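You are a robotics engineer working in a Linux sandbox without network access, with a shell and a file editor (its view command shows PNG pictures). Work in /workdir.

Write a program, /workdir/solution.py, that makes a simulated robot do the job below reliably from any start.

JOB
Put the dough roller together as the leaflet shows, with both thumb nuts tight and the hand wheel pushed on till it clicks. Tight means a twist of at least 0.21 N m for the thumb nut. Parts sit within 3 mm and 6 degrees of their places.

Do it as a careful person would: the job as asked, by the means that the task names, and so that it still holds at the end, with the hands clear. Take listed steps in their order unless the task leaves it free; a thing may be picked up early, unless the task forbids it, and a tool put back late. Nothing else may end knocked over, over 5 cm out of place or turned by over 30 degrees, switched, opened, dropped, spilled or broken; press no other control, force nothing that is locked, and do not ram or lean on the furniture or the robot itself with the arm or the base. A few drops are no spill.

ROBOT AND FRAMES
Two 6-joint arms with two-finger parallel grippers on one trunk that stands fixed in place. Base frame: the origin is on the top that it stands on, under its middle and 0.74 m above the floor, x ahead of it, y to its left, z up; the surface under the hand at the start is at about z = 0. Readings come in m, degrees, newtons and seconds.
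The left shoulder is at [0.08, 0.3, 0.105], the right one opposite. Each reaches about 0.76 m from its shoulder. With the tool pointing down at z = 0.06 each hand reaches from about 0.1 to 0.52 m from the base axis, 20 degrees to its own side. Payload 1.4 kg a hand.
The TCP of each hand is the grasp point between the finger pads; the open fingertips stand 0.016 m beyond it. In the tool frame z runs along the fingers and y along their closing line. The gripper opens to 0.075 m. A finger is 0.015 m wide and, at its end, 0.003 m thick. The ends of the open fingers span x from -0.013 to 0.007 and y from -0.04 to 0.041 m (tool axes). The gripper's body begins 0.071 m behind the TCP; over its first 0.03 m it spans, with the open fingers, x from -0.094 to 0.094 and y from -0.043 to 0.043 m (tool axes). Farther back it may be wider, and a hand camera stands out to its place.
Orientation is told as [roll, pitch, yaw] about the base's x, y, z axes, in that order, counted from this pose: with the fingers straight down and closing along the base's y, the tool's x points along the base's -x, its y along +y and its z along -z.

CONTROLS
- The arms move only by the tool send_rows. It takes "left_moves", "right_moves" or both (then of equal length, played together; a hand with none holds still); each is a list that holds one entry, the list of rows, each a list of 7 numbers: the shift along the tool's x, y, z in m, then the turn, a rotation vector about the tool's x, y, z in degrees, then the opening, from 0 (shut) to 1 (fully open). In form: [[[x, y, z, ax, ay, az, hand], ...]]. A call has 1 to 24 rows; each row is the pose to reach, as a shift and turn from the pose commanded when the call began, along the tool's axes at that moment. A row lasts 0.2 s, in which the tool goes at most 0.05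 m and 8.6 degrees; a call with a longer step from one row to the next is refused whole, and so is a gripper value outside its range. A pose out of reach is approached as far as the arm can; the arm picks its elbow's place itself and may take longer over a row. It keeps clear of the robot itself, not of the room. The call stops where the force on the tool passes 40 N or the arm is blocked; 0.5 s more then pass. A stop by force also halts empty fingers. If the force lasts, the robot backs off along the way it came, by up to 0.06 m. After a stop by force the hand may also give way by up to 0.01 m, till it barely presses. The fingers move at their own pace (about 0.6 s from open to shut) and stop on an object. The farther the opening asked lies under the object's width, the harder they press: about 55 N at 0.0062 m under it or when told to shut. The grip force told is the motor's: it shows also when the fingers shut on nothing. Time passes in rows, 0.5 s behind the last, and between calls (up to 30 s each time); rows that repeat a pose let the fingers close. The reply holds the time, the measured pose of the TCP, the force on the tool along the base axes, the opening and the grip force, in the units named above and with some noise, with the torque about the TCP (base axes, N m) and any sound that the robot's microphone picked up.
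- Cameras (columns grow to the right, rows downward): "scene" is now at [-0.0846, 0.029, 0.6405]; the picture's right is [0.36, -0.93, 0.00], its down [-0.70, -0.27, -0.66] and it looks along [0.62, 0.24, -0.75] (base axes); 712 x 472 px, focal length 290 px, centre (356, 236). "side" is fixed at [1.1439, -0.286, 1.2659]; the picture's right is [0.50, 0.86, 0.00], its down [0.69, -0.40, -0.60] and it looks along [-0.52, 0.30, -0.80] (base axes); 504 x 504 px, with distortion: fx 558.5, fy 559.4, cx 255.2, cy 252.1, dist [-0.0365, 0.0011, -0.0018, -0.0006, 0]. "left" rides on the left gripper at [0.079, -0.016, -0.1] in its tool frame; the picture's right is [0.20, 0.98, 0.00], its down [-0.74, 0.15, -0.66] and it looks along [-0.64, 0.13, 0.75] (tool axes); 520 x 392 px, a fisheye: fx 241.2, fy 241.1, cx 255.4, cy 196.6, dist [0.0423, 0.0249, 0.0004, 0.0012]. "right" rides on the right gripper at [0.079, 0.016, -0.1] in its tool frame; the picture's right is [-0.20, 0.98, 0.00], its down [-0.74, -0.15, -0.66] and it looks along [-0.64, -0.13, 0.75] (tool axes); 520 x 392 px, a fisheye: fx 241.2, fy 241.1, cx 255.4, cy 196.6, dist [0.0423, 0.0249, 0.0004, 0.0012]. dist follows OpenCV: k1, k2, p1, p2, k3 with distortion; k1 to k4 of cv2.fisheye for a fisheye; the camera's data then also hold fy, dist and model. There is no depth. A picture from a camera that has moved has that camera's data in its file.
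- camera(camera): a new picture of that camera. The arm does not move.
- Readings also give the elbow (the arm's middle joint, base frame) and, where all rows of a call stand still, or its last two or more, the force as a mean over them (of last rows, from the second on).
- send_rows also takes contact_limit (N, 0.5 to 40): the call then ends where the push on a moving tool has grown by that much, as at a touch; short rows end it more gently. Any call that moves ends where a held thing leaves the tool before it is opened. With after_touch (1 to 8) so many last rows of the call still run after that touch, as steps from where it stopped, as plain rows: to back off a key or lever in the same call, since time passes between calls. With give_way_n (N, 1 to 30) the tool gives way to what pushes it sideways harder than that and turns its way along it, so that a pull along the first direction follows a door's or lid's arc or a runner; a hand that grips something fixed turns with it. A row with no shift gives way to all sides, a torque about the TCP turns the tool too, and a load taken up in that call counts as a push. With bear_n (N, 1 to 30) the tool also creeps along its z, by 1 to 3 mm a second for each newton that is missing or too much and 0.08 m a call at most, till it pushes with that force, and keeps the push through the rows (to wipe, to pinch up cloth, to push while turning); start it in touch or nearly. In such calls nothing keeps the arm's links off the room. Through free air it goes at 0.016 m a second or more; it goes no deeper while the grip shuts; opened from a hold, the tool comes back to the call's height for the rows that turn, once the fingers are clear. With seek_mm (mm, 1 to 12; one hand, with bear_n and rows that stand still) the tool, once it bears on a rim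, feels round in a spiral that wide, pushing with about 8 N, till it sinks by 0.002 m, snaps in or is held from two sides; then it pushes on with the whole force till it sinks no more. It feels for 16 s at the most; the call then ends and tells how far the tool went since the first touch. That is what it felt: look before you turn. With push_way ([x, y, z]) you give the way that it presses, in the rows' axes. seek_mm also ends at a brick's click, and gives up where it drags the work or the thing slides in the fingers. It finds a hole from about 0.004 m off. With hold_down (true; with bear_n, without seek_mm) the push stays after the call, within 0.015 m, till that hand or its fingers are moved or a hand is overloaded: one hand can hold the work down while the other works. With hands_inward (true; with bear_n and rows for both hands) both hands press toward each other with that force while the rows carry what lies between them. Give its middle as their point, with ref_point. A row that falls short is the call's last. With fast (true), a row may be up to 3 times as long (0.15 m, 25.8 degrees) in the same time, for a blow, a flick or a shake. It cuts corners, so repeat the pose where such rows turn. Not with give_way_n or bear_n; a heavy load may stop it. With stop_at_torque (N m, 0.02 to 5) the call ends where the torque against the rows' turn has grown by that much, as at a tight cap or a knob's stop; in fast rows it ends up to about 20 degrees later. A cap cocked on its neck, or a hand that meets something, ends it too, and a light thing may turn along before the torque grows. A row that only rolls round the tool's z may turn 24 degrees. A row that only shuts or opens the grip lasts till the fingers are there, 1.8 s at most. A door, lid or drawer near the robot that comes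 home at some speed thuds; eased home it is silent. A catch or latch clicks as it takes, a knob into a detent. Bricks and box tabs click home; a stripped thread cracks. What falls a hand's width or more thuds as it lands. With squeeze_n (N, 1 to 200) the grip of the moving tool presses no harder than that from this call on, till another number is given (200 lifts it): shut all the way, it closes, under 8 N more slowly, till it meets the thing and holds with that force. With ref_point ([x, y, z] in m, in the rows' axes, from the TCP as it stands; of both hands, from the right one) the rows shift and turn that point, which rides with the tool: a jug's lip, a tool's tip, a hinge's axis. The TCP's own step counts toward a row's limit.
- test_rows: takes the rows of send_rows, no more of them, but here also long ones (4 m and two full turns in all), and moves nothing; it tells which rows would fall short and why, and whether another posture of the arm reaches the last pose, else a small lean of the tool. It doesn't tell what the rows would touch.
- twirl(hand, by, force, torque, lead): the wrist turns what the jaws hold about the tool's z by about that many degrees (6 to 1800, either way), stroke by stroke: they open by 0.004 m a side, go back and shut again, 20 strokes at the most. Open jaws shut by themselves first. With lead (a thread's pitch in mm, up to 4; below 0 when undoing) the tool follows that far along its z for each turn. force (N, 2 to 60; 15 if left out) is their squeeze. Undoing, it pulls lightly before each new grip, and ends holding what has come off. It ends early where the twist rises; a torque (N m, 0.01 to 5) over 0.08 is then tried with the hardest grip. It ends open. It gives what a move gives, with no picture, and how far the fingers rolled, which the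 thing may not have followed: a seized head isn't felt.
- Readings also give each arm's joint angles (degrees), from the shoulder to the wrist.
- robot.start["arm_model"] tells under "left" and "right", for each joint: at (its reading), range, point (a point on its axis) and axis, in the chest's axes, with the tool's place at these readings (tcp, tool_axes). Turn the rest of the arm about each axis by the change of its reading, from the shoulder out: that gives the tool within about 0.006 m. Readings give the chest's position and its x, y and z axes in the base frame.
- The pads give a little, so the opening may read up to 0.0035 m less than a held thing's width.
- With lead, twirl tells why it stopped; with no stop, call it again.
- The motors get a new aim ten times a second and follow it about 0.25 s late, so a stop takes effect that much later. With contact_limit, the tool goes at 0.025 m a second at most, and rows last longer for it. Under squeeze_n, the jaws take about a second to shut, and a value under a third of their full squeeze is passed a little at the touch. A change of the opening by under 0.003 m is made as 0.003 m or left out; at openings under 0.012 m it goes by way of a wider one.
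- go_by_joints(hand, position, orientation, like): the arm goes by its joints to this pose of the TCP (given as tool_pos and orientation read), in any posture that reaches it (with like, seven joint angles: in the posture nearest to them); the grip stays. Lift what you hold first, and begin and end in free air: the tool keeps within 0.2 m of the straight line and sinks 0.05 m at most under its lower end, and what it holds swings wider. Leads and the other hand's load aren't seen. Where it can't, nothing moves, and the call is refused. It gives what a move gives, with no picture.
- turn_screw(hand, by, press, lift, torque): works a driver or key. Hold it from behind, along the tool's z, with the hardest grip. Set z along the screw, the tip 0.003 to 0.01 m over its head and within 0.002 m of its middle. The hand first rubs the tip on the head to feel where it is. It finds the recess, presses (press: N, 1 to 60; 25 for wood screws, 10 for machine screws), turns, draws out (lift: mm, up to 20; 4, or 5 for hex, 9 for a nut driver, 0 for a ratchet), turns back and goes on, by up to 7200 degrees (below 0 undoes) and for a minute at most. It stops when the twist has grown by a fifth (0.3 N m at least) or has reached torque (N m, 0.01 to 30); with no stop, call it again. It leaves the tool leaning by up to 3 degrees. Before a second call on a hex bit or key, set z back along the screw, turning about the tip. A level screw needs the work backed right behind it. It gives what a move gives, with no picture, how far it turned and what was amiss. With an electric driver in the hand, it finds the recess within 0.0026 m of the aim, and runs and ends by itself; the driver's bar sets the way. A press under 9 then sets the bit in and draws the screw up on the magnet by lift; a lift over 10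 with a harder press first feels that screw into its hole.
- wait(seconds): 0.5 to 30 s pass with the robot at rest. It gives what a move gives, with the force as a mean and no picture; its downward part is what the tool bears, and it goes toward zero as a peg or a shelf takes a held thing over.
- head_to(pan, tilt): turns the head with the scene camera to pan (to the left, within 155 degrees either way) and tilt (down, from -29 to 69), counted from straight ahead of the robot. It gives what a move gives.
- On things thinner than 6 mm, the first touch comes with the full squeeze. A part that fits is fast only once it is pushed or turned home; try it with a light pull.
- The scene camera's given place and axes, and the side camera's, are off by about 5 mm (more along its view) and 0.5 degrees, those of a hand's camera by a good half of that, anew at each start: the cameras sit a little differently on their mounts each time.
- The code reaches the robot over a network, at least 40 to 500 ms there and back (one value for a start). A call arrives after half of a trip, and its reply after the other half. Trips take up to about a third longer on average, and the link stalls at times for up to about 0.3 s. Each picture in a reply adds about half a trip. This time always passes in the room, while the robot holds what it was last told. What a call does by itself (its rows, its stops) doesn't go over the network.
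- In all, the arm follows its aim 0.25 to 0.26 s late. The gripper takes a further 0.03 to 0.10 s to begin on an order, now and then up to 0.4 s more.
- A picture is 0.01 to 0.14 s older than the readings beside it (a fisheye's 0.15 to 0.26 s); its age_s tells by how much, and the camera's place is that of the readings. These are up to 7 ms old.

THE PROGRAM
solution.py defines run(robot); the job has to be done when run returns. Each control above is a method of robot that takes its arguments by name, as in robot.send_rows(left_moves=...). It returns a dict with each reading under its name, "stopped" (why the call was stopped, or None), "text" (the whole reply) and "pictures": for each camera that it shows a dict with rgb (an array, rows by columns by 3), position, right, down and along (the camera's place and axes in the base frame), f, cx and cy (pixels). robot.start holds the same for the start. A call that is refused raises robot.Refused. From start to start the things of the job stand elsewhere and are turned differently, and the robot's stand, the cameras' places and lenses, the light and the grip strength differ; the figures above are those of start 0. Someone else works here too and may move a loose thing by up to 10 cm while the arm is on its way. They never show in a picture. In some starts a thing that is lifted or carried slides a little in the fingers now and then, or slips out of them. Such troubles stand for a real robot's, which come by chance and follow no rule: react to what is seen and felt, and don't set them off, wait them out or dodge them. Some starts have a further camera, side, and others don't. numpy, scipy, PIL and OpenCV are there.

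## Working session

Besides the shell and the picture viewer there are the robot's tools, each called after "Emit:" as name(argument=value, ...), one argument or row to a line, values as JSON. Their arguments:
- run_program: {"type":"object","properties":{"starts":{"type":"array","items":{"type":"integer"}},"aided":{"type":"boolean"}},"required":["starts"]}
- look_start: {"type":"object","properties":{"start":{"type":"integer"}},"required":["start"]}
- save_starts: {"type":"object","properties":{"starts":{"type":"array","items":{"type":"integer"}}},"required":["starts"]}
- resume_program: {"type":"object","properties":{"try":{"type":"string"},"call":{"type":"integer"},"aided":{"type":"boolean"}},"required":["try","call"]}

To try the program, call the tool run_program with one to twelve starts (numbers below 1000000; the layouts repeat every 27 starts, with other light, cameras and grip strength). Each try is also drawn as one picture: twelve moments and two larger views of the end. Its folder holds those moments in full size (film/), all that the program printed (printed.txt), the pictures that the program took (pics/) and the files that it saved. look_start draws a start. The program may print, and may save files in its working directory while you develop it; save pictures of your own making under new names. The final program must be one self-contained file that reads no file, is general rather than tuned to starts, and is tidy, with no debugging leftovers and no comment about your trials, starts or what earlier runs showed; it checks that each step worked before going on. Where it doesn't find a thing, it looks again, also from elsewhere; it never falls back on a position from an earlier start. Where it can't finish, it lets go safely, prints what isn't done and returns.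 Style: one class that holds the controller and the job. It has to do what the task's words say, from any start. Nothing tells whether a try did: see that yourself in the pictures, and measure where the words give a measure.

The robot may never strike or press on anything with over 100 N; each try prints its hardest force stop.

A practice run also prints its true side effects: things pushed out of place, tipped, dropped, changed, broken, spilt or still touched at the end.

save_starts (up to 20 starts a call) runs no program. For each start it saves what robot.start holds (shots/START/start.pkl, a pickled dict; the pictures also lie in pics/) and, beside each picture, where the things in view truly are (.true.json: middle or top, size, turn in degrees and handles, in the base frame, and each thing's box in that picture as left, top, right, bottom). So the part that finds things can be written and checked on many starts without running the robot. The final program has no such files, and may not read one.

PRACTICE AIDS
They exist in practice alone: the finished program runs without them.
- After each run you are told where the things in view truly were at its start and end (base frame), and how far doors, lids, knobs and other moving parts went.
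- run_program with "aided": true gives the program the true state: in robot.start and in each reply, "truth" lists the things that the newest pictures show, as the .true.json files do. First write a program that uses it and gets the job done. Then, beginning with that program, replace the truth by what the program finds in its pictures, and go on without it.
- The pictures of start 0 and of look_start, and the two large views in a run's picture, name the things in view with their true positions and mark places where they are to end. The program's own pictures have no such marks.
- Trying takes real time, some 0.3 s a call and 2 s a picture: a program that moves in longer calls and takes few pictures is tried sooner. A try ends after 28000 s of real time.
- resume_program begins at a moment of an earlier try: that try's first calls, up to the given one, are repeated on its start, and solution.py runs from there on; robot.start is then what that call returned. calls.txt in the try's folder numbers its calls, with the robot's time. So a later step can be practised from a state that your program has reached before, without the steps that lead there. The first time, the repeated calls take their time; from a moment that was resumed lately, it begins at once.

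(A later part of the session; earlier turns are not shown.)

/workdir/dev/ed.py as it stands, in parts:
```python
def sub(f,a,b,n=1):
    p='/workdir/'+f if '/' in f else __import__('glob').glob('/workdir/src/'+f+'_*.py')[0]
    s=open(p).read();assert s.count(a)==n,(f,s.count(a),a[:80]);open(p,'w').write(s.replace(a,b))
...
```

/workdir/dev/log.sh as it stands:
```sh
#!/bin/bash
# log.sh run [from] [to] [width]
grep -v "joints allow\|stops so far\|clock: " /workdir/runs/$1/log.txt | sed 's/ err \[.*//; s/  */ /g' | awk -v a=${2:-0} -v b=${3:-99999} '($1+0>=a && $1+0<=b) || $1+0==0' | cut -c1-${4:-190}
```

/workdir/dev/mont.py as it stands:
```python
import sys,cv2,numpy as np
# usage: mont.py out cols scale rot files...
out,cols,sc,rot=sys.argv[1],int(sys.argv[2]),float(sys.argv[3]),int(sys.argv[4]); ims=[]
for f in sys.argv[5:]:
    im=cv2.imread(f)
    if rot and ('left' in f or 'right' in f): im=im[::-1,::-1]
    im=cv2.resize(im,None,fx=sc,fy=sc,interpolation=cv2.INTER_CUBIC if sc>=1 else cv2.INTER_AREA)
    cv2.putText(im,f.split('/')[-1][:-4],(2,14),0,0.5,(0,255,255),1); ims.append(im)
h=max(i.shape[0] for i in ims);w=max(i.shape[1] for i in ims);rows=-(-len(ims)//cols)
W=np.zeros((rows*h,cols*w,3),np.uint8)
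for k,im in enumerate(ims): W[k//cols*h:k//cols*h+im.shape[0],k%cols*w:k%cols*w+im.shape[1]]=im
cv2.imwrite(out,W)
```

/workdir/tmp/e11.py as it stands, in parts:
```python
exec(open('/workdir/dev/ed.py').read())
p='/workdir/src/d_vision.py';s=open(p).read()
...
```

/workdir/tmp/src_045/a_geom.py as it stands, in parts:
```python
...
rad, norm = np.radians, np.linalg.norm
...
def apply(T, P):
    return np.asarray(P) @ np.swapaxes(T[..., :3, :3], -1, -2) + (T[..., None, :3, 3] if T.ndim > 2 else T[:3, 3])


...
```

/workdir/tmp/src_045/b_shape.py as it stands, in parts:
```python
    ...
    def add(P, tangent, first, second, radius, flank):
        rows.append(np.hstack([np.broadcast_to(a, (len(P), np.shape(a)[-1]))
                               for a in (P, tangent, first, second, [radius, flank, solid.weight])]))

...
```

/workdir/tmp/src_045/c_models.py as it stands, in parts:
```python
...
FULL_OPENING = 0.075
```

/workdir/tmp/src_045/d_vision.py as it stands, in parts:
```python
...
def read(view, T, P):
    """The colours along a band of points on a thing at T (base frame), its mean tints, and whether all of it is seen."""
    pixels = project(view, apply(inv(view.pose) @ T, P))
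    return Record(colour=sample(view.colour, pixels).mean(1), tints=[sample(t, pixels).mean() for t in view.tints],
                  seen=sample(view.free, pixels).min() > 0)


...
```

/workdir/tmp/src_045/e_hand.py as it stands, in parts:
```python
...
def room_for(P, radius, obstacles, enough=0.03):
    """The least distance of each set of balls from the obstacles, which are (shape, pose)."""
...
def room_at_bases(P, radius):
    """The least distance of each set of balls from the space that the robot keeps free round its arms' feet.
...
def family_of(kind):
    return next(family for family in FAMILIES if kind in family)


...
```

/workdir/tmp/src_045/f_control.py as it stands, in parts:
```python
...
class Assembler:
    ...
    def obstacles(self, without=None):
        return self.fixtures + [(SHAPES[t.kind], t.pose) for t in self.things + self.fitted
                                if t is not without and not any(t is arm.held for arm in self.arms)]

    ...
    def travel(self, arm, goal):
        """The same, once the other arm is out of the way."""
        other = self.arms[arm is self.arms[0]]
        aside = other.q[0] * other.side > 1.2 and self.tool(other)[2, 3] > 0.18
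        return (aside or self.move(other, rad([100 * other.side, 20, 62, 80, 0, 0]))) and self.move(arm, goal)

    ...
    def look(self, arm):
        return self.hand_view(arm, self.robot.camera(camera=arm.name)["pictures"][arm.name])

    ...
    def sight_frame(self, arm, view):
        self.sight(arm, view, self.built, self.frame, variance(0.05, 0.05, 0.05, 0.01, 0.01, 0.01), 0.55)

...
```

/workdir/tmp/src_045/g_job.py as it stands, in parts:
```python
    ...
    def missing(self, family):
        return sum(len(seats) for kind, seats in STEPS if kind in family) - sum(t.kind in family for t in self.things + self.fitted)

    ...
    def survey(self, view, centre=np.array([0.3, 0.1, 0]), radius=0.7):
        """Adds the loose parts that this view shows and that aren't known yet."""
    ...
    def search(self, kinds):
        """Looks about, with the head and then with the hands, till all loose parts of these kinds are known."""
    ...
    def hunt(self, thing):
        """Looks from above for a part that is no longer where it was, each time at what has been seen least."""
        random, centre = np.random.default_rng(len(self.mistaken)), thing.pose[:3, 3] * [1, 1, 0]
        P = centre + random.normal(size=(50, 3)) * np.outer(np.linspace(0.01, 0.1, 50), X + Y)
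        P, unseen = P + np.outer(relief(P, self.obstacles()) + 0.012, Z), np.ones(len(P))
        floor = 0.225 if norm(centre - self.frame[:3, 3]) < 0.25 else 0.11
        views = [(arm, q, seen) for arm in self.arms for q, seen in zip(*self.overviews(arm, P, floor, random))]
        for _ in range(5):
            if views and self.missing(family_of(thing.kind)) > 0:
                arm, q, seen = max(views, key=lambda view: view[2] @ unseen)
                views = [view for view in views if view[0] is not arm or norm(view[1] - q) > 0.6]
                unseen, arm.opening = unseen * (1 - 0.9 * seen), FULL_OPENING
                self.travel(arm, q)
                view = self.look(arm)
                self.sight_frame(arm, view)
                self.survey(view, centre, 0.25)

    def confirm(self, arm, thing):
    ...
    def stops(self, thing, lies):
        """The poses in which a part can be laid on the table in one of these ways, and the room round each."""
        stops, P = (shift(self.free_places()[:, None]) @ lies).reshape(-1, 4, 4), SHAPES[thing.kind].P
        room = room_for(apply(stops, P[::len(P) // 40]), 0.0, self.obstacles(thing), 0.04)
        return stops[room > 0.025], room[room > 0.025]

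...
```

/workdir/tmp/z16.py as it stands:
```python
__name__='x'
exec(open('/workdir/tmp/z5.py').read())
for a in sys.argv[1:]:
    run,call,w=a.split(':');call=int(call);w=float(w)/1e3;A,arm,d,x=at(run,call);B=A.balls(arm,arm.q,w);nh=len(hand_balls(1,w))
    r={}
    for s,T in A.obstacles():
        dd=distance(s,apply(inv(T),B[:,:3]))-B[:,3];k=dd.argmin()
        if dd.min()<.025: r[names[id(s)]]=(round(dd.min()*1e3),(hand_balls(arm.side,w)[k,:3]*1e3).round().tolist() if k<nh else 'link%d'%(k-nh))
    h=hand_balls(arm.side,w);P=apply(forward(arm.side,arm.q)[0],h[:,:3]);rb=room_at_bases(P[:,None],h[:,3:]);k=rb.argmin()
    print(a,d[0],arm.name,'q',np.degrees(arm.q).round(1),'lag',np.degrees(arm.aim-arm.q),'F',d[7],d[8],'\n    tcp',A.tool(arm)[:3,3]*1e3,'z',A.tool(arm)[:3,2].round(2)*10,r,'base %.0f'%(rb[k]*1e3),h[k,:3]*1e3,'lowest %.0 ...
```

```bash
cd /workdir; dev/log.sh 045_start135 405 445 170; echo; dev/log.sh 045_start136 790 905 170 | grep -v "trim\|route"; python3 tmp/z16.py 045_start135:426:30
```

```text
 0 sight left frame q 0.76 n 1592 [-0.09 -0.2 0.36 -0.05 0.02 -0.06]
 406 put True
 407 sight left built q 0.76 n 985 [-0. 0.01 0.01 0. -0. 0. ]
 407 inspect cap q [0.85 0.81 0.44 0.53 0.41] n 157 [-0.05 0.32 0.06 -0.48 0.31 0.41]
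 407 check True
 407 ===== bridge [ 0. 0. 138.1] clock 912.3 real 2098
 407 chose merit -5.7 reach -0.1 in 0.3 s
 407 pick left bridge at [308.43 689.86 0. ] yaw -73 merit -5.69 z [ 0. 0.26 -0.97] up [0. 0. 1.] stop (array([0.16, 0.14]), array([0., 0., 1.]))
 407 route left 1 to [56. 46. 52. 74. -8. 39.]
 409 sight left bridge q 0.78 n 440 [ 7.43 6.45 0.19 -0.18 -0.05 -0.6 ]
 409 confirm True bridge True [315.86 696.31 0.19] up [0. 0. 1.]
 410 trim False [-0.07 -0.8 -1.85 -0.34 0.37 0.06] -> [-0.07 -0.8 -1.85 -0.34 0.37 0.06]
 411 trim False [ 0.57 -1.21 -1.81 -0.62 -0.01 -0.05] -> [ 0.57 -1.21 -1.81 -0.62 -0.01 -0.05]
 413 picked True F [-4. -5. -6.] w 21.7
 413 put_down
 413 route left 3 to [-51. -17. 134. 61. -12. 62.]
 416 held q 0.78 n 222 [ 2.88 0.9 -3.23 -3.77 0.91 0.65]
 418 let_go
 421 chose merit -4.1 reach 0.0 in 0.0 s
 421 pick left bridge at [159.45 141.03 0. ] yaw 158 merit -4.10 z [-0. 0.57 -0.82] up [0. 0. 1.] stop None
 421 route left 3 to [-26. -18. 147. 53. -34. -93.]
 424 sight left bridge q 0.84 n 509 [ 0.58 0.15 0.22 -0.11 -0.12 -0.13]
 424 confirm True bridge True [160.03 141.18 0.22] up [-0. 0. 1.]
 425 trim False [ 0.32 -0.13 1.35 -0.47 -0.72 0.02] -> [ 0.32 -0.13 1.35 -0.47 -0.72 0.02]
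 426 STOPPED send_rows stopped in row 5 (left hand): the force on the tool passed its limit at 40 N (the readings are from after the stop); the commanded pose is now the 
 430 picked True F [-2. -2. -2.] w 21.8
 430 put_in
 430 route left 2 to [ 7. 15. 81. 87. -34. -86.]
 432 held q 0.77 n 274 [ 0.58 0.83 -1.36 0.35 -0.82 -0.3 ]
 432 sight left built q 0.84 n 502 [-0. -0. -0. -0. 0. -0.]
 434 held q 0.79 n 276 [ 0.05 -0.05 -0.19 0.06 -0.06 0.06]
 434 sight left built q 0.84 n 528 [ 0. -0. -0. 0. 0. -0.]
 437 trim True [ 0.99 -2.63 2.22 -0.62 -0.41 0.12] -> [-0.8 -0.49 0.38 0.38 0.04 0.02]
 438 held q 0.76 n 290 [-2.03 -0.1 3.26 0.03 1.9 0.06]
 438 sight left built q 0.85 n 532 [-0. -0. -0. -0. 0. -0.]
 440 trim True [-1.46 -0.19 4.23 2.22 0.28 0.17] -> [-0.05 -0.23 1.08 0.47 0.69 -0.08]
 441 held q 0.80 n 281 [-0.32 0.14 0.72 0.13 0.24 -0.02]
 441 sight left built q 0.86 n 557 [ 0. 0. 0. -0. -0. -0.]
 441 trim False [ 0.25 0.09 1.87 0.69 0.76 -0.16] -> [ 0.25 0.09 1.87 0.69 0.76 -0.16]
 441 let_down from [-1.34 -0.21 27.22 -0.57 -1.81 0.17]
 443 held q 0.78 n 295 [-1.46 0.37 1.96 0.08 1.43 -0.18]
 443 sight left built q 0.85 n 602 [-0. 0. 0. 0. 0. 0.]
 445 held q 0.79 n 311 [ 0.16 -0.2 0.13 -0.08 0.25 0.18]
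 445 sight left built q 0.83 n 540 [ 0. -0. -0. 0. 0. -0.]
 445 let_down True at [-0.57 -0.46 0.27 -1.23 -0.34 0.19] F [-1. 3. -1.] w 21.8
 445 let_go

 0 sight left frame q 0.88 n 1499 [ 0.08 0.02 -0.04 0.01 -0. -0. ]
 798 pulled True
 798 HUNT plate [553.52 -64.88 -2.4 ]
 801 sight right built q 0.83 n 618 [ 0.01 0.02 -0.01 -0. 0. 0. ]
 801 known wheel(422,-134) plate(569,-67)
 801 chose merit -3.0 reach -0.7 in 1.7 s
 801 pick right plate at [569.69 -67.64 0. ] yaw 6 merit -3.00 z [-0. 0.42 -0.91] up [0. 0. 1.] stop (array([0.16, 0.14]), array([0., 0., 1.]))
 803 sight right plate q 0.93 n 414 [-3.16 1.66 -1.08 0.08 0.19 0.76]
 803 confirm True plate True [566.53 -65.98 -1.08] up [-0. 0. 1.]
 809 picked True F [ 2. 1. -1.] w 53.6
 809 put_down
 812 held q 0.78 n 216 [ 1.92 -0.26 -2.32 -0.59 7.68 -0.31]
 814 let_go
 817 chose merit -0.6 reach -0.0 in 0.9 s
 817 pick left plate at [149.27 143.67 0. ] yaw 45 merit -0.57 z [ 0. 0. -1.] up [0. 0. 1.] stop None
 822 sight left plate q 0.51 n 180 None
 822 confirm False plate True [149.27 143.67 0. ] up [0. 0. 1.]
 822 picked False F [-1. 0. -0.] w 70.6
 822 HUNT plate [149.27 143.67 0. ]
 824 sight left built q 0.63 n 35 [ 0. -0. 0. -0. 0. 0.]
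 829 sight right built q 0.77 n 760 [ 0.01 0.03 -0.02 0. -0. -0. ]
 832 sight right built q 0.76 n 542 [-0.01 0.07 -0.03 0. 0. 0. ]
 835 sight right built q 0.79 n 565 [-0.01 0.03 -0.02 0. 0. 0. ]
 837 sight right built q 0.75 n 906 [-0. 0.01 -0.01 -0. 0. 0. ]
 837 search ('plate',)
 842 tins [array([ 638., -327.]), array([ 360., -707.])]
 844 tins [array([ 638., -327.]), array([ 360., -707.])]
 848 tins [array([ 638., -327.]), array([ 360., -707.])]
 862 known wheel(422,-134) plate(147,183)
 862 missing {}
 862 chose merit -2.5 reach -0.3 in 4.8 s
 862 pick right plate at [147. 183.78 0. ] yaw 35 merit -2.47 z [ 0. 0.42 -0.91] up [0. 0. 1.] stop (array([0.2 , 0.18]), array([0., 0., 1.]))
 864 sight right plate q 0.31 n 89 None
 864 confirm False plate True [147. 183.78 0. ] up [0. 0. 1.]
 864 picked False F [1. 3. 0.] w 70.6
 864 HUNT plate [147. 183.78 0. ]
 866 sight right built q 0.64 n 133 [ 0. 0. -0.01 0. 0. -0. ]
 868 sight right built q 0.74 n 466 [-0. 0.01 -0.01 0. 0. -0. ]
 873 sight left built q 0.78 n 467 [ 0. -0.01 -0.02 -0. 0. -0. ]
 878 sight right built q 0.79 n 423 [-0. 0.01 0. 0. 0. 0. ]
 883 sight left built q 0.84 n 784 [-0.01 -0. 0. -0. 0. 0. ]
 883 search ('plate',)
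 889 tins [array([ 638., -327.]), array([ 360., -707.])]
 891 tins [array([ 638., -327.]), array([ 360., -707.])]
 895 tins [array([ 638., -327.]), array([ 360., -707.])]
 897 known wheel(422,-134) plate(156,136)
 897 missing {}
 897 chose merit -2.1 reach -0.1 in 3.6 s
 897 pick left plate at [156.95 136.08 0. ] yaw 46 merit -2.06 z [ 0. -0.26 -0.97] up [0. 0. 1.] stop None
 899 sight left plate q 0.53 n 117 None
 899 confirm False plate True [156.95 136.08 0. ] up [0. 0. 1.]
 899 picked False F [ 0. 2. -0.] w 70.6
 899 HUNT plate [156.95 136.08 0. ]
 904 sight right built q 0.81 n 598 [0. 0. 0.01 0. 0. 0. ]
045_start135:426:30 425 left q [-26.1 -13.3 150.   46.2 -33.6 -93.1] lag [ 0.1 -1.1  0.1 -0.1  0.   0.1] F [2.4, 0.0, -1.1] [0.02, 0.01, -0.01] 
    tcp [141.6  97.6  41.2] z [-2.3 -5.2 -8.2] {} base 35 [-53.4  26.  -46. ] lowest 25
```

View /workdir/runs/045_start135/film.png

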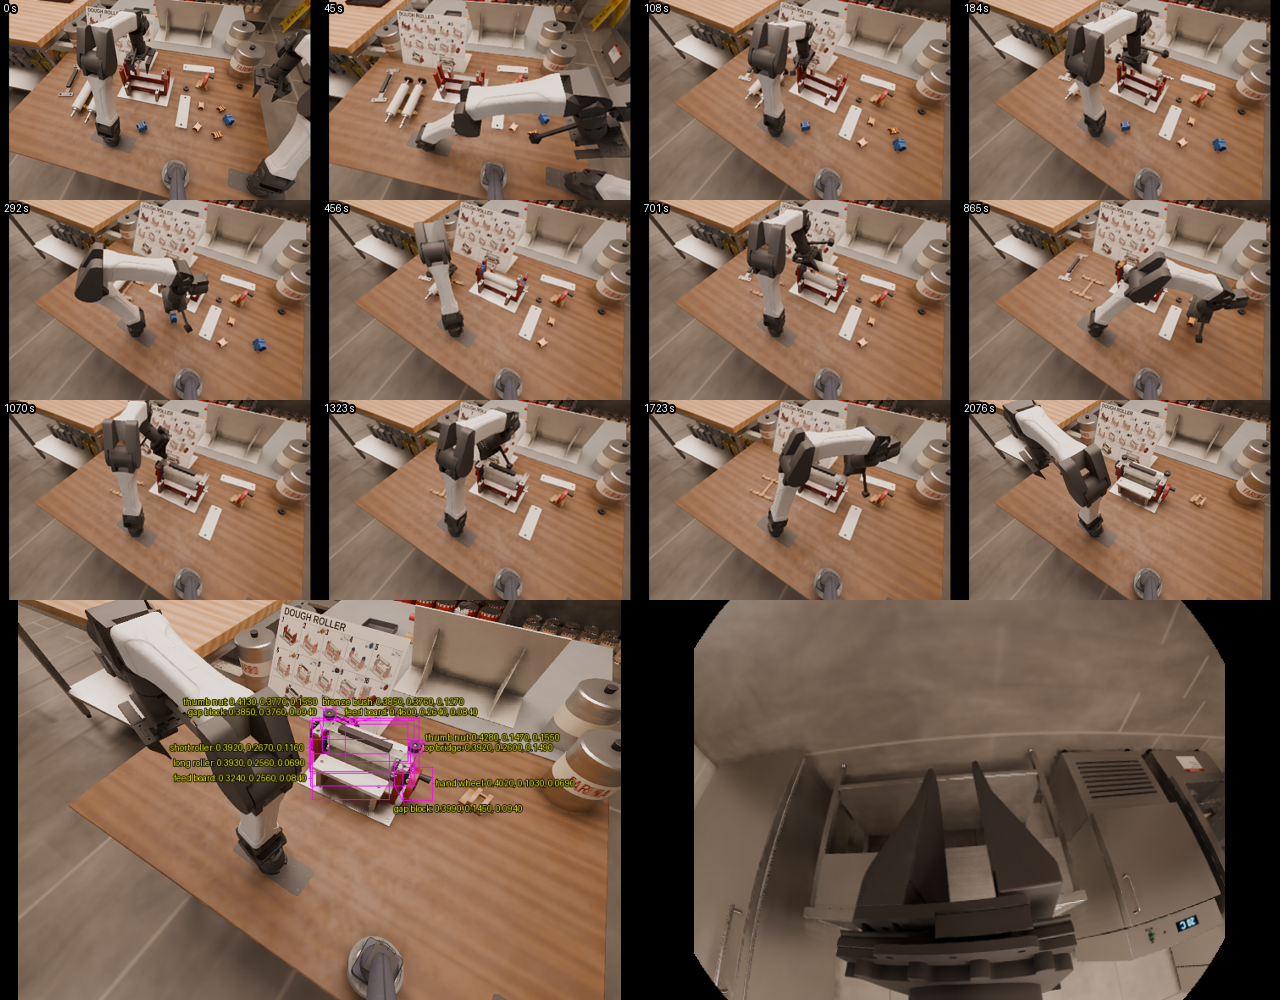

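```bash
cd /workdir && python3 tmp/z16.py 045_start135:428:38; cat tmp/z16.py; dev/log.sh 045_start138 750 850 150 | grep -v "trim\|route\|tins"; python3 dev/mont.py tmp/m.jpg 3 0.55 0 runs/045_start136/o0812.jpg runs/045_start136/o0822.jpg runs/045_start136/o0824.jpg runs/045_start136/o0829.jpg runs/045_start136/o0864.jpg runs/045_start136/o0899.jpg runs/045_start138/o0765.jpg runs/045_start138/o0803.jpg runs/045_start135/o0424.jpg
```

```text
045_start135:428:38 428 left q [-25.9 -10.6 153.1  41.3 -33.7 -92.9] lag [ 0.  -0.7 -0.1  0.2  0.2 -0.1] F [2.2, 0.7, -0.4] [0.13, -0.11, 0.06] 
    tcp [137.  100.2  23.1] z [-2.4 -5.2 -8.2] {} base 25 [-41.  30. -46.] lowest 6
__name__='x'
exec(open('/workdir/tmp/z5.py').read())
for a in sys.argv[1:]:
    run,call,w=a.split(':');call=int(call);w=float(w)/1e3;A,arm,d,x=at(run,call);B=A.balls(arm,arm.q,w);nh=len(hand_balls(1,w))
    r={}
    for s,T in A.obstacles():
        dd=distance(s,apply(inv(T),B[:,:3]))-B[:,3];k=dd.argmin()
        if dd.min()<.025: r[names[id(s)]]=(round(dd.min()*1e3),(hand_balls(arm.side,w)[k,:3]*1e3).round().tolist() if k<nh else 'link%d'%(k-nh))
    h=hand_balls(arm.side,w);P=apply(forward(arm.side,arm.q)[0],h[:,:3]);rb=room_at_bases(P[:,None],h[:,3:]);k=rb.argmin()
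    print(a,d[0],arm.name,'q',np.degrees(arm.q).round(1),'lag',np.degrees(arm.aim-arm.q),'F',d[7],d[8],'\n    tcp',A.tool(arm)[:3,3]*1e3,'z',A.tool(arm)[:3,2].round(2)*10,r,'base %.0f'%(rb[k]*1e3),h[k,:3]*1e3,'lowest %.0f'%(1e3*(B[:,2]-B[:,3]).min()))
 0 sight left frame q 0.82 n 1173 [ 0.05 0.09 0.06 0.02 -0. -0.01]
 750 picked True F [ 5. -1. -1.] w 53.6
 750 put_down
 753 held q 0.82 n 232 [ -3.23 -0.44 0.66 -0.01 -14.86 0.01]
 755 REACH ["right hand out of reach, approached as far as the arm can: row 5 (row 5: the arm would meet the robot's body; short by 0.008 m and 1.0 de
 757 let_go
 760 chose merit -2.3 reach -0.0 in 1.4 s
 760 pick left plate at [152.75 145.78 0. ] yaw 45 merit -2.32 z [-0. 0.09 -1. ] up [0. 0. 1.] stop None
 765 sight left plate q 0.27 n 132 None
 765 confirm False plate True [152.75 145.78 0. ] up [0. 0. 1.]
 765 picked False F [ 0. 1. -1.] w 71.4
 765 HUNT plate [152.75 145.78 0. ]
 767 sight left built q 0.80 n 649 [ 0. -0. 0. -0. 0. -0.]
 769 sight left built q 0.77 n 623 [ 0. -0. -0. -0. 0. 0.]
 774 sight right built q 0.85 n 64 [ 0. -0. 0. 0. -0. -0.]
 776 sight right built q 0.68 n 177 [ 0.01 0.01 0.02 0. -0. -0. ]
 781 sight left built q 0.77 n 690 [ 0. -0. -0. 0. 0. 0.]
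 781 chose merit -3.8 reach -0.1 in 1.2 s
 781 pick right plate at [399.19 -26.27 -0.35] yaw -82 merit -3.77 z [ 0. 0.09 -1. ] up [ 0. -0. 1.] stop (array([0.2 , 0.14]), array([0., 0., 1.]))
 786 sight right plate q 0.92 n 319 [-7.15 -2.61 0.16 0.11 -0.21 -0.22]
 786 confirm True plate True [392.04 -28.87 -0.18] up [-0. -0. 1.]
 790 picked True F [ 1. 2. -0.] w 53.6
 790 put_down
 793 held q 0.76 n 242 [-0.89 -0.25 -1.46 -0.63 -2.91 -0.04]
 795 let_go
 798 chose merit -2.1 reach -0.0 in 0.6 s
 798 pick left plate at [204.08 145.66 0. ] yaw 0 merit -2.12 z [-0. 0.09 -1. ] up [0. 0. 1.] stop None
 803 sight left plate q 0.50 n 260 None
 803 confirm False plate True [204.08 145.66 0. ] up [0. 0. 1.]
 803 picked False F [-2. 1. -2.] w 71.4
 803 HUNT plate [204.08 145.66 0. ]
 808 sight right built q 0.63 n 404 [ 0.02 -0. 0. 0. 0. -0. ]
 808 known wheel(482,-117) plate(167,179)
 810 sight right built q 0.69 n 728 [-0. -0. -0. 0. 0. 0.]
 815 sight left built q 0.67 n 342 [ 0.02 0. -0.01 -0. 0. -0. ]
 817 sight left built q 0.78 n 740 [ 0. 0.01 -0.01 -0. 0. -0. ]
 817 known wheel(482,-117) plate(167,179) plate(270,129)
 817 chose merit -3.8 reach -0.2 in 2.7 s
 817 pick right plate at [167.93 179.52 0. ] yaw 33 merit -3.80 z [ 0. 0.17 -0.98] up [0. 0. 1.] stop (array([0.16, 0.02]), array([0., 0., 1.]))
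 822 sight right plate q 0.78 n 279 [0.2 0.21 1.39 0.38 0.37 0.01]
 822 confirm True plate True [168.13 179.73 1.39] up [-0. 0.01 1. ]
 826 picked True F [1. 8. 2.] w 53.6
 826 put_down
 828 held q 0.83 n 255 [-2.08 -0.43 -0.29 -0.17 -0.02 0.05]
 830 let_go
 833 chose merit -2.1 reach -0.0 in 2.3 s
 833 pick left plate at [158.88 19.92 0. ] yaw 0 merit -2.11 z [-0. 0.09 -1. ] up [0. 0. 1.] stop None
 838 sight left plate q 0.96 n 292 [ 1.18 0.04 0.04 -0.32 0.13 -0.08]
 838 confirm True plate True [160.06 19.95 0.04] up [-0. -0.01 1. ]
 842 picked True F [ 0. -0. -1.] w 53.6
 842 put_in
 845 held q 0.79 n 222 [-0.98 0.46 -0.44 0.42 0.14 0.07]
 845 sight left built q 0.77 n 522 [ 0.01 -0. -0. -0. -0. -0. ]
 849 held q 0.82 n 231 [ 0.04 -0.13 -0.01 1.29 0.26 0.04]
 849 sight left built q 0.76 n 631 [-0. -0.01 0. -0. -0. -0. ]
```

View /workdir/tmp/m.jpg

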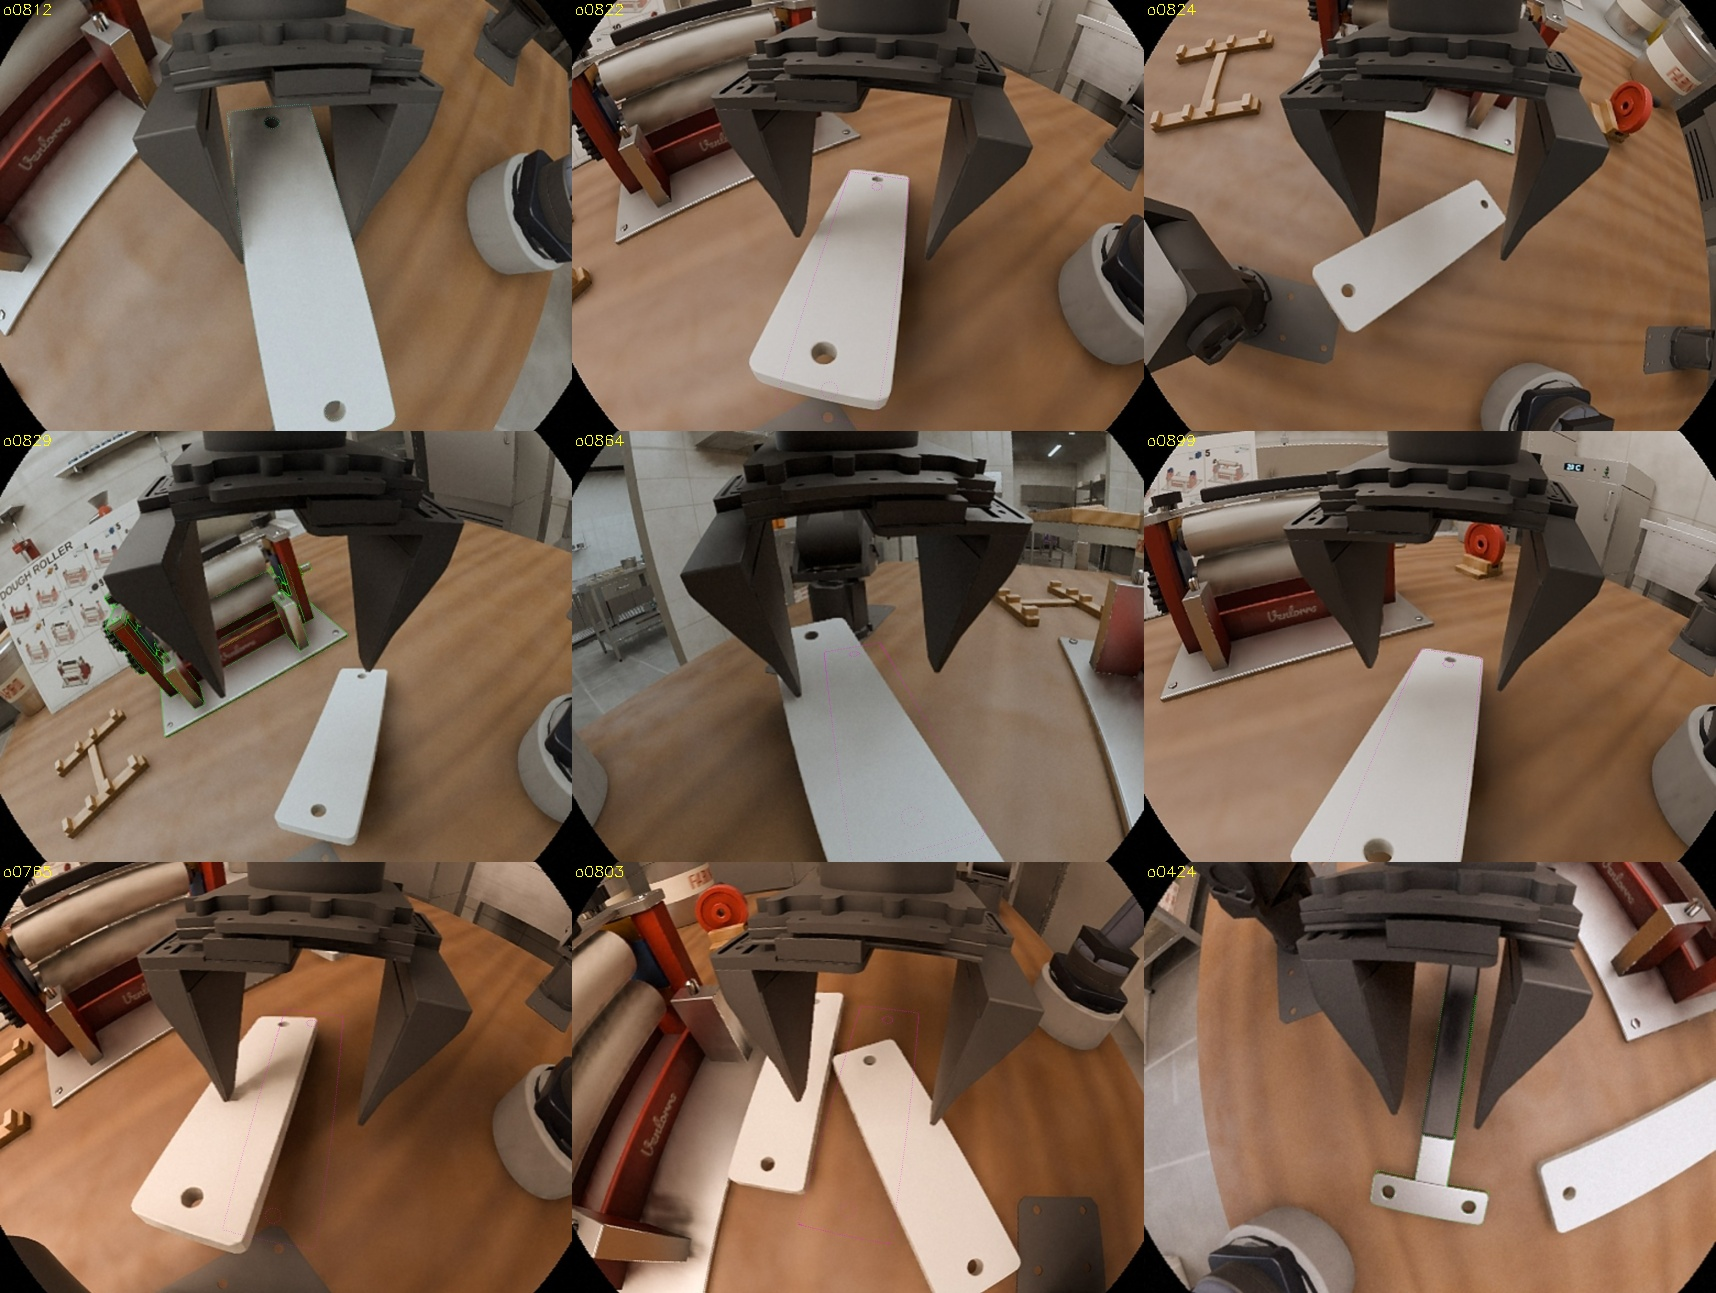

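```bash
cd /workdir && cat > tmp/e1.py <<'EOF'
exec(open('dev/ed.py').read())
sub('g','''        room = room_for(apply(stops, P[::len(P) // 40]), 0.0, self.obstacles(thing), 0.04)
''','''        P = apply(stops, P[::len(P) // 40])
        room = np.minimum(room_for(P, 0.0, self.obstacles(thing), 0.04), room_at_bases(P, -0.025))
''')
sub('g','''        for _ in range(5):
            if views and self.missing(family_of(thing.kind)) > 0:
                arm, q, seen = max(views, key=lambda view: view[2] @ unseen)
                views = [view for view in views if view[0] is not arm or norm(view[1] - q) > 0.6]
                unseen, arm.opening = unseen * (1 - 0.9 * seen), FULL_OPENING
                self.travel(arm, q)
                view = self.look(arm)
                self.sight_frame(arm, view)
                self.survey(view, centre, 0.25)
''','''        family, views = family_of(thing.kind), []
        while ways and len(views) < 5 and self.missing(family) > 0:
            arm, q, seen = max(ways, key=lambda way: way[2] @ unseen)
            ways = [way for way in ways if way[0] is not arm or norm(way[1] - q) > 0.6]
            unseen, arm.opening = unseen * (1 - 0.9 * seen), FULL_OPENING
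            self.travel(arm, q)
            views.append(self.look(arm))
            self.sight_frame(arm, views[-1])
            self.survey(views[-1], centre, 0.25)
        if self.missing(family) > 0 and family not in self.upset:
            self.upset.add(family)
            for view in views:
                self.survey(view, centre, 0.25)
''')
sub('g','''        views = [(arm, q, seen) for arm in self.arms''','''        ways = [(arm, q, seen) for arm in self.arms''')
EOF
python3 tmp/e1.py; python3 - <<'EOF'
import glob,re,collections
D=collections.defaultdict(list)
for f in sorted(glob.glob('/workdir/runs/03[2-8]_start*/log.txt')+glob.glob('/workdir/runs/045*/log.txt')):
    L=open(f).read().splitlines()
    for i,l in enumerate(L):
        m=re.search(r'pick \w+ (bridge|plate) .* z \[(.*?)\]',l)
        if m:
            j=next((j for j in range(i,len(L)) if 'picked' in L[j] or 'LOST' in L[j]),None)
            z=float(m[2].split()[2]);D[m[1],z].append((f.split('/')[-2],any('40 N' in x or 'limit at' in x for x in L[i:j])))
for k in sorted(D): print(k,len(D[k]),[r for r,s in D[k] if s])
EOF
grep -l "passed its limit" runs/03[2378]_*/log.txt runs/045*/log.txt | while read f; do echo $f; grep -B3 "passed its limit" $f | cut -c1-130; done; grep -n '"bridge"' -A4 src/c_models.py | head -12
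```

```text
('bridge', -1.0) 2 []
('bridge', -0.98) 2 []
('bridge', -0.97) 8 []
('bridge', -0.94) 2 []
('bridge', -0.91) 7 []
('bridge', -0.87) 1 []
('bridge', -0.82) 33 ['045_start135']
('bridge', -0.77) 16 []
('bridge', -0.71) 22 []
('plate', -1.0) 77 []
('plate', -0.98) 11 []
('plate', -0.97) 14 []
('plate', -0.94) 14 []
('plate', -0.91) 23 []
('plate', -0.87) 14 []
('plate', -0.82) 11 []
('plate', -0.77) 7 []
('plate', -0.71) 15 []
('plate', -0.64) 7 []
runs/037_start100/log.txt
  43     confirm True bearing True [ 29.57 141.03  -0.07] up [-0.01 -0.01  1.  ]
  44     trim False [ 0.89  0.53  0.24  0.08 -0.02 -0.07] -> [ 0.89  0.53  0.24  0.08 -0.02 -0.07]
  47     trim True [-2.11 -3.44 -5.37 -0.82  0.51  0.73] -> [-0.35 -3.25 -5.54 -1.63  0.66  0.87]
  48       STOPPED send_rows stopped in row 1 (left hand): the force on the tool passed its limit at 40 N (the readings are from a
--
 161       held q 0.77 n 156 [-0.03 -0.11  0.44  0.62 -1.14 -0.15]
 161       sight left built q 0.83 n 1348 [-0. -0. -0.  0. -0.  0.] err [-0.7  -0.37 -0.08 -1.59 -1.36 -3.53] [-11.28   3.3 ] [ 0.
 161       wiggle from [ 3.47 -1.88 89.12 -1.09 -0.86 -0.87] F [-5.  3. -0.] w 24.9
 162             STOPPED send_rows stopped in row 7 (left hand): the force on the tool passed its limit at 40 N (the readings are 
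runs/037_start96/log.txt
 632       sight left built q 0.65 n 589 [-0.  0.  0. -0. -0. -0.] err [ 0.78  0.55 -0.17  1.89 -3.03  1.46] [-0.8  -0.31] [ 0.28 
 632     let_down True at [ 0.34 -0.1  -0.47  0.12  0.56  0.07] F [-2.  1. -3.] w 53.5
 632     let_go
 635           STOPPED send_rows stopped in row 4 (left hand): the force on the tool passed its limit at 40 N (the readings are fr
runs/038_start108/log.txt
 769   put_down
 769       route left 3 to [  4. -17. 144.  64. -49.  99.]
 772     held q 0.58 n 105 [-0.14  0.55 -2.47  1.01  6.47  0.57]
 774         STOPPED send_rows stopped in row 7 (left hand): the force on the tool passed its limit at 46 N (the readings are from
runs/045_start135/log.txt
 424       sight left bridge q 0.84 n 509 [ 0.58  0.15  0.22 -0.11 -0.12 -0.13] err [ 0.42  0.1  -0.67 -3.96 -1.34 -0.62] [-24.49 
 424     confirm True bridge True [160.03 141.18   0.22] up [-0.  0.  1.]
 425     trim False [ 0.32 -0.13  1.35 -0.47 -0.72  0.02] -> [ 0.32 -0.13  1.35 -0.47 -0.72  0.02]
 426         STOPPED send_rows stopped in row 5 (left hand): the force on the tool passed its limit at 40 N (the readings are from
59:    "bridge": shape_of(bridge_solids(), 0.0015),
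60-    "nut": shape_of([rod(2, 0, 0, 15.1, 6.25, 18, BLACK), rod(2, 0, 0, 9.9, 0, 6.25, weight=0.5),
61-                     rod(2, 0, 0, 4.8, 0, 18, cut=True)], 0.001),
62-    "plate": shape_of([box(-27.5, 27.5, -95.7, 95.7, 0, 12, WHITE, 0.3)]
63-                      + [rod(2, 0, s * PLATE_Y, 4.5, 0, 12, cut=True) for s in (-1, 1)], 0.0015),
--
90:PERIODS = {"nut": 0.1, "bearing": np.pi, "cap": np.pi, "block": np.pi, "plate": np.pi, "bridge": np.pi,
91-           "frame": np.pi, "leaflet": np.pi}
92-
93-# The left hand's camera in the tool frame, and its fingers' outlines from their inner faces. The right is mirrored.
94-MOUNT = pose(Rotation.from_matrix([[0.20282, -0.73845, -0.64308], [0.97922, 0.15315, 0.13296],
```

```bash
cd /workdir && (timeout 570 python3 tmp/u15.py $(seq 0 13) > tmp/o1.txt 2>&1 & sleep 2; timeout 570 python3 tmp/u15.py $(seq 14 26) > tmp/o2.txt 2>&1; wait); cat tmp/o1.txt tmp/o2.txt | sed 's/ dri:.* bri:/ bri:/'
```

```text
0 16s bea:L0.7 bea:L0.8 bri:L4.6>L3.0y55 nut:L0.0 nut:R1.5>L0.0 pla:L1.8y-20 pla:L4.6k14y45(r-2.3)>L0.5 whe:L1.4*
1 16s bea:L0.7 bea:R1.3<e40> bri:L2.9y25 nut:L0.0 nut:L0.0 pla:L2.2 pla:Sr-3.4(554,-85)>R2.8y20>L0.5 whe:R1.4
2 19s bea:L0.7 bea:R3.6 bri:L1.2y25 nut:L0.0 nut:L0.1 pla:L1.4y-20 pla:R2.9y20>L0.5* whe:L1.4*
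3 12s bea:L0.7 bea:R1.8 bri:L2.0y25 nut:L0.0 nut:L0.0 pla:L1.7 pla:R2.1>L0.5 whe:L4.4y-26
4 10s bea:L0.7 bea:L0.9 bri:L0.6y-25 nut:L0.1 nut:R1.8>L0.0 pla:L1.7 pla:L2.0y45 whe:R1.4
5 11s bea:L0.7 bea:R1.9<e42> bri:L1.6y25 nut:L0.0 nut:L0.5 pla:L1.0y20 pla:L1.2 whe:L1.4*
6 15s bea:L0.7 bea:R2.8k14 bri:L2.3y25 nut:L0.4 nut:R0.3 pla:L3.4y20 pla:R2.7y45>L0.5 whe:R1.4
7 12s bea:L0.8 bea:R0.9 bri:L3.1>L1.5y25 nut:L0.0 nut:R0.1<e37> pla:L5.8<e35> pla:R4.6k14y-45(r-2.3)>L0.5 whe:R1.4
8 10s bea:L0.8 bea:R0.9 bri:L2.3y-25 nut:L0.0 nut:R0.2<e37> pla:R7.5y20*<e26> pla:R2.0y-20 whe:R1.4
9 16s bea:L0.7 bea:R2.2k9<e38> bri:L1.5y25 nut:R1.5>L0.0 nut:R1.6>L0.1 pla:L2.8y-20 pla:R2.3<e41> whe:R1.4
10 14s bea:L0.7 bea:L3.7k31(r-2.4) bri:L1.6y25 nut:R1.5>L0.0 nut:L2.6k14(r-2.2) pla:L2.3y20 pla:R2.0>L0.5 whe:R1.4
11 13s bea:L1.7 bea:R2.3>L0.8 bri:L0.9y25 nut:L0.0 nut:L0.0 pla:L1.3 pla:L2.4y-20* whe:L1.4*
12 12s bea:L0.7 bea:L0.9 bri:L1.7y25 nut:L0.0 nut:L0.0 pla:L1.3 pla:R2.4y-20>L0.5 whe:L1.4*
13 17s bea:L0.8 bea:R0.9 bri:L4.0>R2.3<e37> nut:L0.5 nut:R0.1 pla:R4.5y20*<e41> pla:R3.9k15y-45>L0.5 whe:R1.4
14 9s bea:L0.7 bea:R2.2>L0.7 bri:L1.7y-25 nut:L0.0 nut:L0.4 pla:L1.1 pla:L1.2* whe:L1.4*
15 10s bea:L0.8 bea:L0.8 bri:L5.2k15y55 nut:L0.3 nut:L0.4 pla:L9.7y-70<e37> pla:R2.7y-20>L0.5 whe:R2.0
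16 15s bea:R2.3>L0.8 bea:R2.5>L0.9 bri:L3.0>L1.3y25 nut:R1.5>L0.0 nut:R0.1<e38> pla:L4.8 pla:R2.4y20 whe:R1.4
17 12s bea:L0.8 bea:R2.0 bri:L2.0y25 nut:L0.0 nut:R0.1 pla:R4.8k14y20 pla:R1.0<e39> whe:R1.4
18 11s bea:L0.9 bea:R1.0<e38> bri:L2.2y25 nut:L0.0 nut:R1.6 pla:L2.9y20 pla:R3.4y-45>L0.5 whe:R1.4
19 27s bea:L2.9[ROUTE 2]*>L0.8 bea:L5.3k18(r-3.0)>L0.7 bri:WSl-4.5(628,457)>L3.9>R1.9 nut:L0.5 nut:R3.7(r-2.2)**>L0.0 pla:R2.0y20 pla:L0.5 whe:L4.5y-26
20 12s bea:L0.8 bea:R1.4 bri:L3.7>L2.2y25 nut:L0.0 nut:R0.3 pla:R4.1y-20 pla:R1.2<e39> whe:R1.4
21 11s bea:L0.7 bea:L0.8 bri:L0.7y-25 nut:L0.4 nut:R1.6>L0.1 pla:L2.5y20 pla:R2.5y-20 whe:R1.4
22 13s bea:L0.7 bea:R0.9 bri:L1.6y25 nut:R1.5>L0.0 nut:R0.1 pla:L2.0y-20 pla:R1.8 whe:R1.4
23 13s bea:L0.7 bea:L1.2 bri:L4.6y-25 nut:L0.0 nut:R1.5>L0.0 pla:L2.8 pla:R2.2y20>L0.5 whe:L1.4*
24 16s bea:L0.7 bea:L0.8 bri:L2.6k15y25 nut:L0.0 nut:L0.5 pla:L1.2 pla:R2.7y-70>L0.5 whe:R1.4
25 14s bea:R2.3>L0.7 bea:R2.3 bri:L2.3y-25 nut:L0.1 nut:L0.4 pla:L2.6y20 pla:L6.5k9y70(r-4.1)>L0.5 whe:R1.4
26 29s bea:R2.2*>L0.7 bea:R4.9k9y-9(r-2.6)>L0.8 bri:L1.7y-25 nut:L0.1 nut:R0.3** pla:R3.2>L1.6 pla:R2.4y-45>L0.5 whe:R2.6
```

```bash
cd /workdir && dev/log.sh 045_start143 797 985 150 | grep -v "route\|tins\|sight\|held q" | head -70; for r in runs/045*; do echo $r $(grep -c "put False" $r/log.txt) $(grep -c "picked False" $r/log.txt) $(grep -c "let_down False" $r/log.txt) $(grep -c "REACH" $r/log.txt) $(grep -c "TRAVEL FAILED" $r/log.txt) $(grep -c "check False" $r/log.txt); done
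```

```text
 799 ===== plate [67.9 0. 77.8] clock 1748.3 real 3571
 799 chose merit -5.3 reach -0.2 in 0.8 s
 799 pick left plate at [ 378.66 -124.15 0. ] yaw 78 merit -5.34 z [ 0. -0.71 -0.71] up [0. 0. 1.] stop None
 804 confirm True plate True [ 379.66 -118.63 0.4 ] up [-0. -0.01 1. ]
 807 trim True [ 2.76 2.74 -0.69 0.22 0.32 0.46] -> [ 0.04 3.06 -1.54 0.63 0.54 0.21]
 808 trim False [ 2.2 -0.16 -1.16 0.02 -0.35 0.39] -> [ 2.2 -0.16 -1.16 0.02 -0.35 0.39]
 810 picked True F [-2. 1. -2.] w 53.6
 810 put_in
 819 trim True [ 0.77 -1.9 4.22 -0.34 -0.53 -0.35] -> [ 0.58 -2.15 2.38 0.1 -0.1 -0.15]
 823 trim True [ 0.64 -2. 1.98 0.08 -0.08 -0.21] -> [-0. -2.36 2.27 0.2 0.11 -0.12]
 827 trim True [ 0.21 -2.13 2.36 0.17 0.12 -0.03] -> [-0.31 -3.22 7.2 0.18 -0.71 -0.15]
 827 let_down from [ 0.47 3.18 10. -0.37 0. 0.15]
 829 let_down True at [ 0.31 -1.77 0.98 -0.11 0.76 0.02] F [ 7. -1. 3.] w 53.0
 829 let_go
 833 put True
 834 inspect plate q [0.95 0.66 0.33] n 160 [ 0.17 -0.3 -0.25 -0.72 -0.11 0.09]
 834 check True
 834 ===== plate [-67.9 0. 77.8] clock 1830.3 real 3748
 834 chose merit -1.6 reach -0.3 in 0.9 s
 834 pick right plate at [ 606.07 -170.72 0. ] yaw -83 merit -1.63 z [ 0. 0.42 -0.91] up [0. 0. 1.] stop None
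 839 confirm True plate True [ 621.59 -169.91 -0.22] up [ 0. -0. 1.]
 841 trim True [ 8.8 1.76 -0.49 0.32 -1.2 -0.11] -> [ 0.86 -1.3 2.87 -0.03 0.37 -0.15]
 844 trim True [ 3.58 0.13 -0.91 -0.06 -0.55 -0.13] -> [-0.08 0.01 -1.23 -0.03 0.37 0.05]
 846 picked True F [-8. -1. -3.] w 53.6
 846 put_in
 852 trim True [-3.17 -0.71 0.08 1.39 -0.4 0.19] -> [ 0.38 0.32 1.03 1.75 -1.06 -0.09]
 855 trim True [ 0.02 1.01 0.66 1.92 -0.85 0.25] -> [-0.26 -0.55 0.19 1.53 -0.82 -0.06]
 859 trim True [-0.63 -0.58 0.16 1.5 -0.81 0.03] -> [ 0.41 0.19 -0.14 1.69 -0.91 -0.01]
 860 trim False [-0.03 0.17 -0.13 1.58 -1.08 -0.06] -> [-0.03 0.17 -0.13 1.58 -1.08 -0.06]
 860 let_down from [ 0.14 -0.03 17.33 -1.04 0.63 0.06]
 862 wiggle from [ 0.97 1.25 10.89 -0.4 0.6 0.12] F [-1. -3. 1.] w 53.6
 865 let_down False at [ 0.6 4.85 4.23 0.49 -0.34 -0.31] F [-0. -1. -2.] w 53.6
 868 trim True [-2.79 -2.08 -2.06 -0.26 -0.78 -0.84] -> [-0.41 0.41 -1.08 0.06 -1.82 0.02]
 869 trim False [ 0.24 -0.05 -1.16 0.05 -1.88 -0.06] -> [ 0.24 -0.05 -1.16 0.05 -1.88 -0.06]
 869 let_down from [-1.72 0.38 18.36 0.5 1.43 0.05]
 871 wiggle from [-1.21 1.02 10.18 0.15 2. 0.05] F [-5. -7. -2.] w 53.6
 874 let_down False at [ 1.3 5.42 2.47 0.62 -0.45 0.03] F [-1. -2. -2.] w 53.6
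 879 trim True [ 3.06 -2.49 2.72 0.56 -0.64 -0.36] -> [ 0.18 0.32 5.83 2.01 0.67 -0.15]
 883 trim True [-1.32 2.24 5.67 1.4 0.91 0.02] -> [-0.4 0.16 -2.95 0.01 1.15 0.1 ]
 887 trim True [-0.79 0.36 -3.31 0.14 1.15 0.13] -> [-2.18 -2.43 -4.55 -0.36 1.26 0.07]
 890 trim True [-2.1 -2.64 -4.9 -0.42 1.25 0.1 ] -> [-0.11 0.37 -1.41 0.46 0.56 0.12]
 890 let_down from [ 1.81 -0.43 18.62 0.08 -1.01 -0.12]
 892 wiggle from [ 1.4 -0.3 10.68 -0.21 -0.44 -0.1 ] F [-6. -8. -4.] w 53.6
 895 let_down False at [ 0.94 5.11 3.7 0.45 -0.76 -0.02] F [-2. -2. -3.] w 53.6
 900 trim True [ 1.27 -1.19 -2.92 0.18 -0.36 -0.32] -> [ 2. 2.27 -0.08 1.68 -0.17 0.12]
 904 trim True [ 0.44 3.9 -0.34 1.81 -0.07 0.28] -> [-0.21 0.08 -1.89 0.7 -0.19 0.09]
 907 trim True [ 0.57 -0.14 -2.03 1.01 -0.08 0.32] -> [ 0.33 0.01 -1.76 1.22 0.1 0. ]
 908 trim False [ 0.2 0.22 -1.93 1.22 0.21 0.11] -> [ 0.2 0.22 -1.93 1.22 0.21 0.11]
 908 let_down from [ 0.1 1.51 19.13 -0.68 -0.66 -0.11]
 910 wiggle from [ 0.65 2.3 11.2 -0.79 -0.48 -0.26] F [-2. -1. 3.] w 53.6
 913 let_down False at [ 0.51 4.52 3.92 1.65 -0.2 -0.02] F [-2. -2. -3.] w 53.6
 916 trim True [-1.04 -4.3 -3.35 0.31 -0.14 -0.35] -> [ 0.26 -0.39 -1.97 1.4 -0.29 -0.07]
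 917 trim False [-0.06 0.08 -1.96 1.21 -0.57 -0.06] -> [-0.06 0.08 -1.96 1.21 -0.57 -0.06]
 917 let_down from [-0.02 -1.53 19.17 -0.67 0.12 0.06]
 919 wiggle from [ 0.92 0.04 11.69 -0.85 0.18 -0.08] F [-6. -6. -2.] w 53.6
 922 let_down False at [ 0.3 4.23 3.36 0.34 -0.63 -0.24] F [-5. -5. -4.] w 53.6
 924 put_down
 928 let_go
 931 put False
 931 chose merit -0.5 reach -0.0 in 1.0 s
 931 pick left plate at [239.92 63.92 0. ] yaw -22 merit -0.49 z [ 0. 0. -1.] up [0. 0. 1.] stop None
 936 confirm True plate True [239.97 62.02 -0.34] up [-0. -0. 1.]
 939 trim True [ 2.79 5.23 -0.49 0.49 -0.8 0.23] -> [ 0.33 2. -0.75 -0.12 -0.45 -0.18]
 940 trim False [ 2.33 -1.5 0.74 -0.77 -0.74 -0.07] -> [ 2.33 -1.5 0.74 -0.77 -0.74 -0.07]
 942 picked True F [ 3. -2. 2.] w 53.6
 942 put_in
 947 trim True [ 3.87 2.65 -7.23 -1.74 -1.06 -0.32] -> [-2.19 1.67 0.01 -0.7 -2.02 0.13]
 950 trim True [-2.98 2.01 1.84 0.56 -2.61 0.72] -> [ 0.31 -0.1 0.62 0.34 -3.07 0.13]
 951 trim False [ 0.44 -0.02 -0.41 -0.1 -2.89 0.19] -> [ 0.44 -0.02 -0.41 -0.1 -2.89 0.19]
 951 let_down from [-0.27 -0.12 17.6 -0.51 2.13 -0.18]
runs/045_start135 1 1 5 0 0 0
runs/045_start136 1 4 6 0 0 0
runs/045_start137 0 2 1 2 0 0
runs/045_start138 1 5 7 1 0 0
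runs/045_start139 0 1 1 0 0 0
runs/045_start140 0 1 1 0 0 0
runs/045_start141 0 0 1 0 0 0
runs/045_start142 0 0 0 1 0 0
runs/045_start143 1 0 6 0 0 0
runs/045_start150 0 1 0 0 0 0
runs/045_start154 0 4 0 0 0 0
runs/045_start161 0 1 0 0 0 0
```

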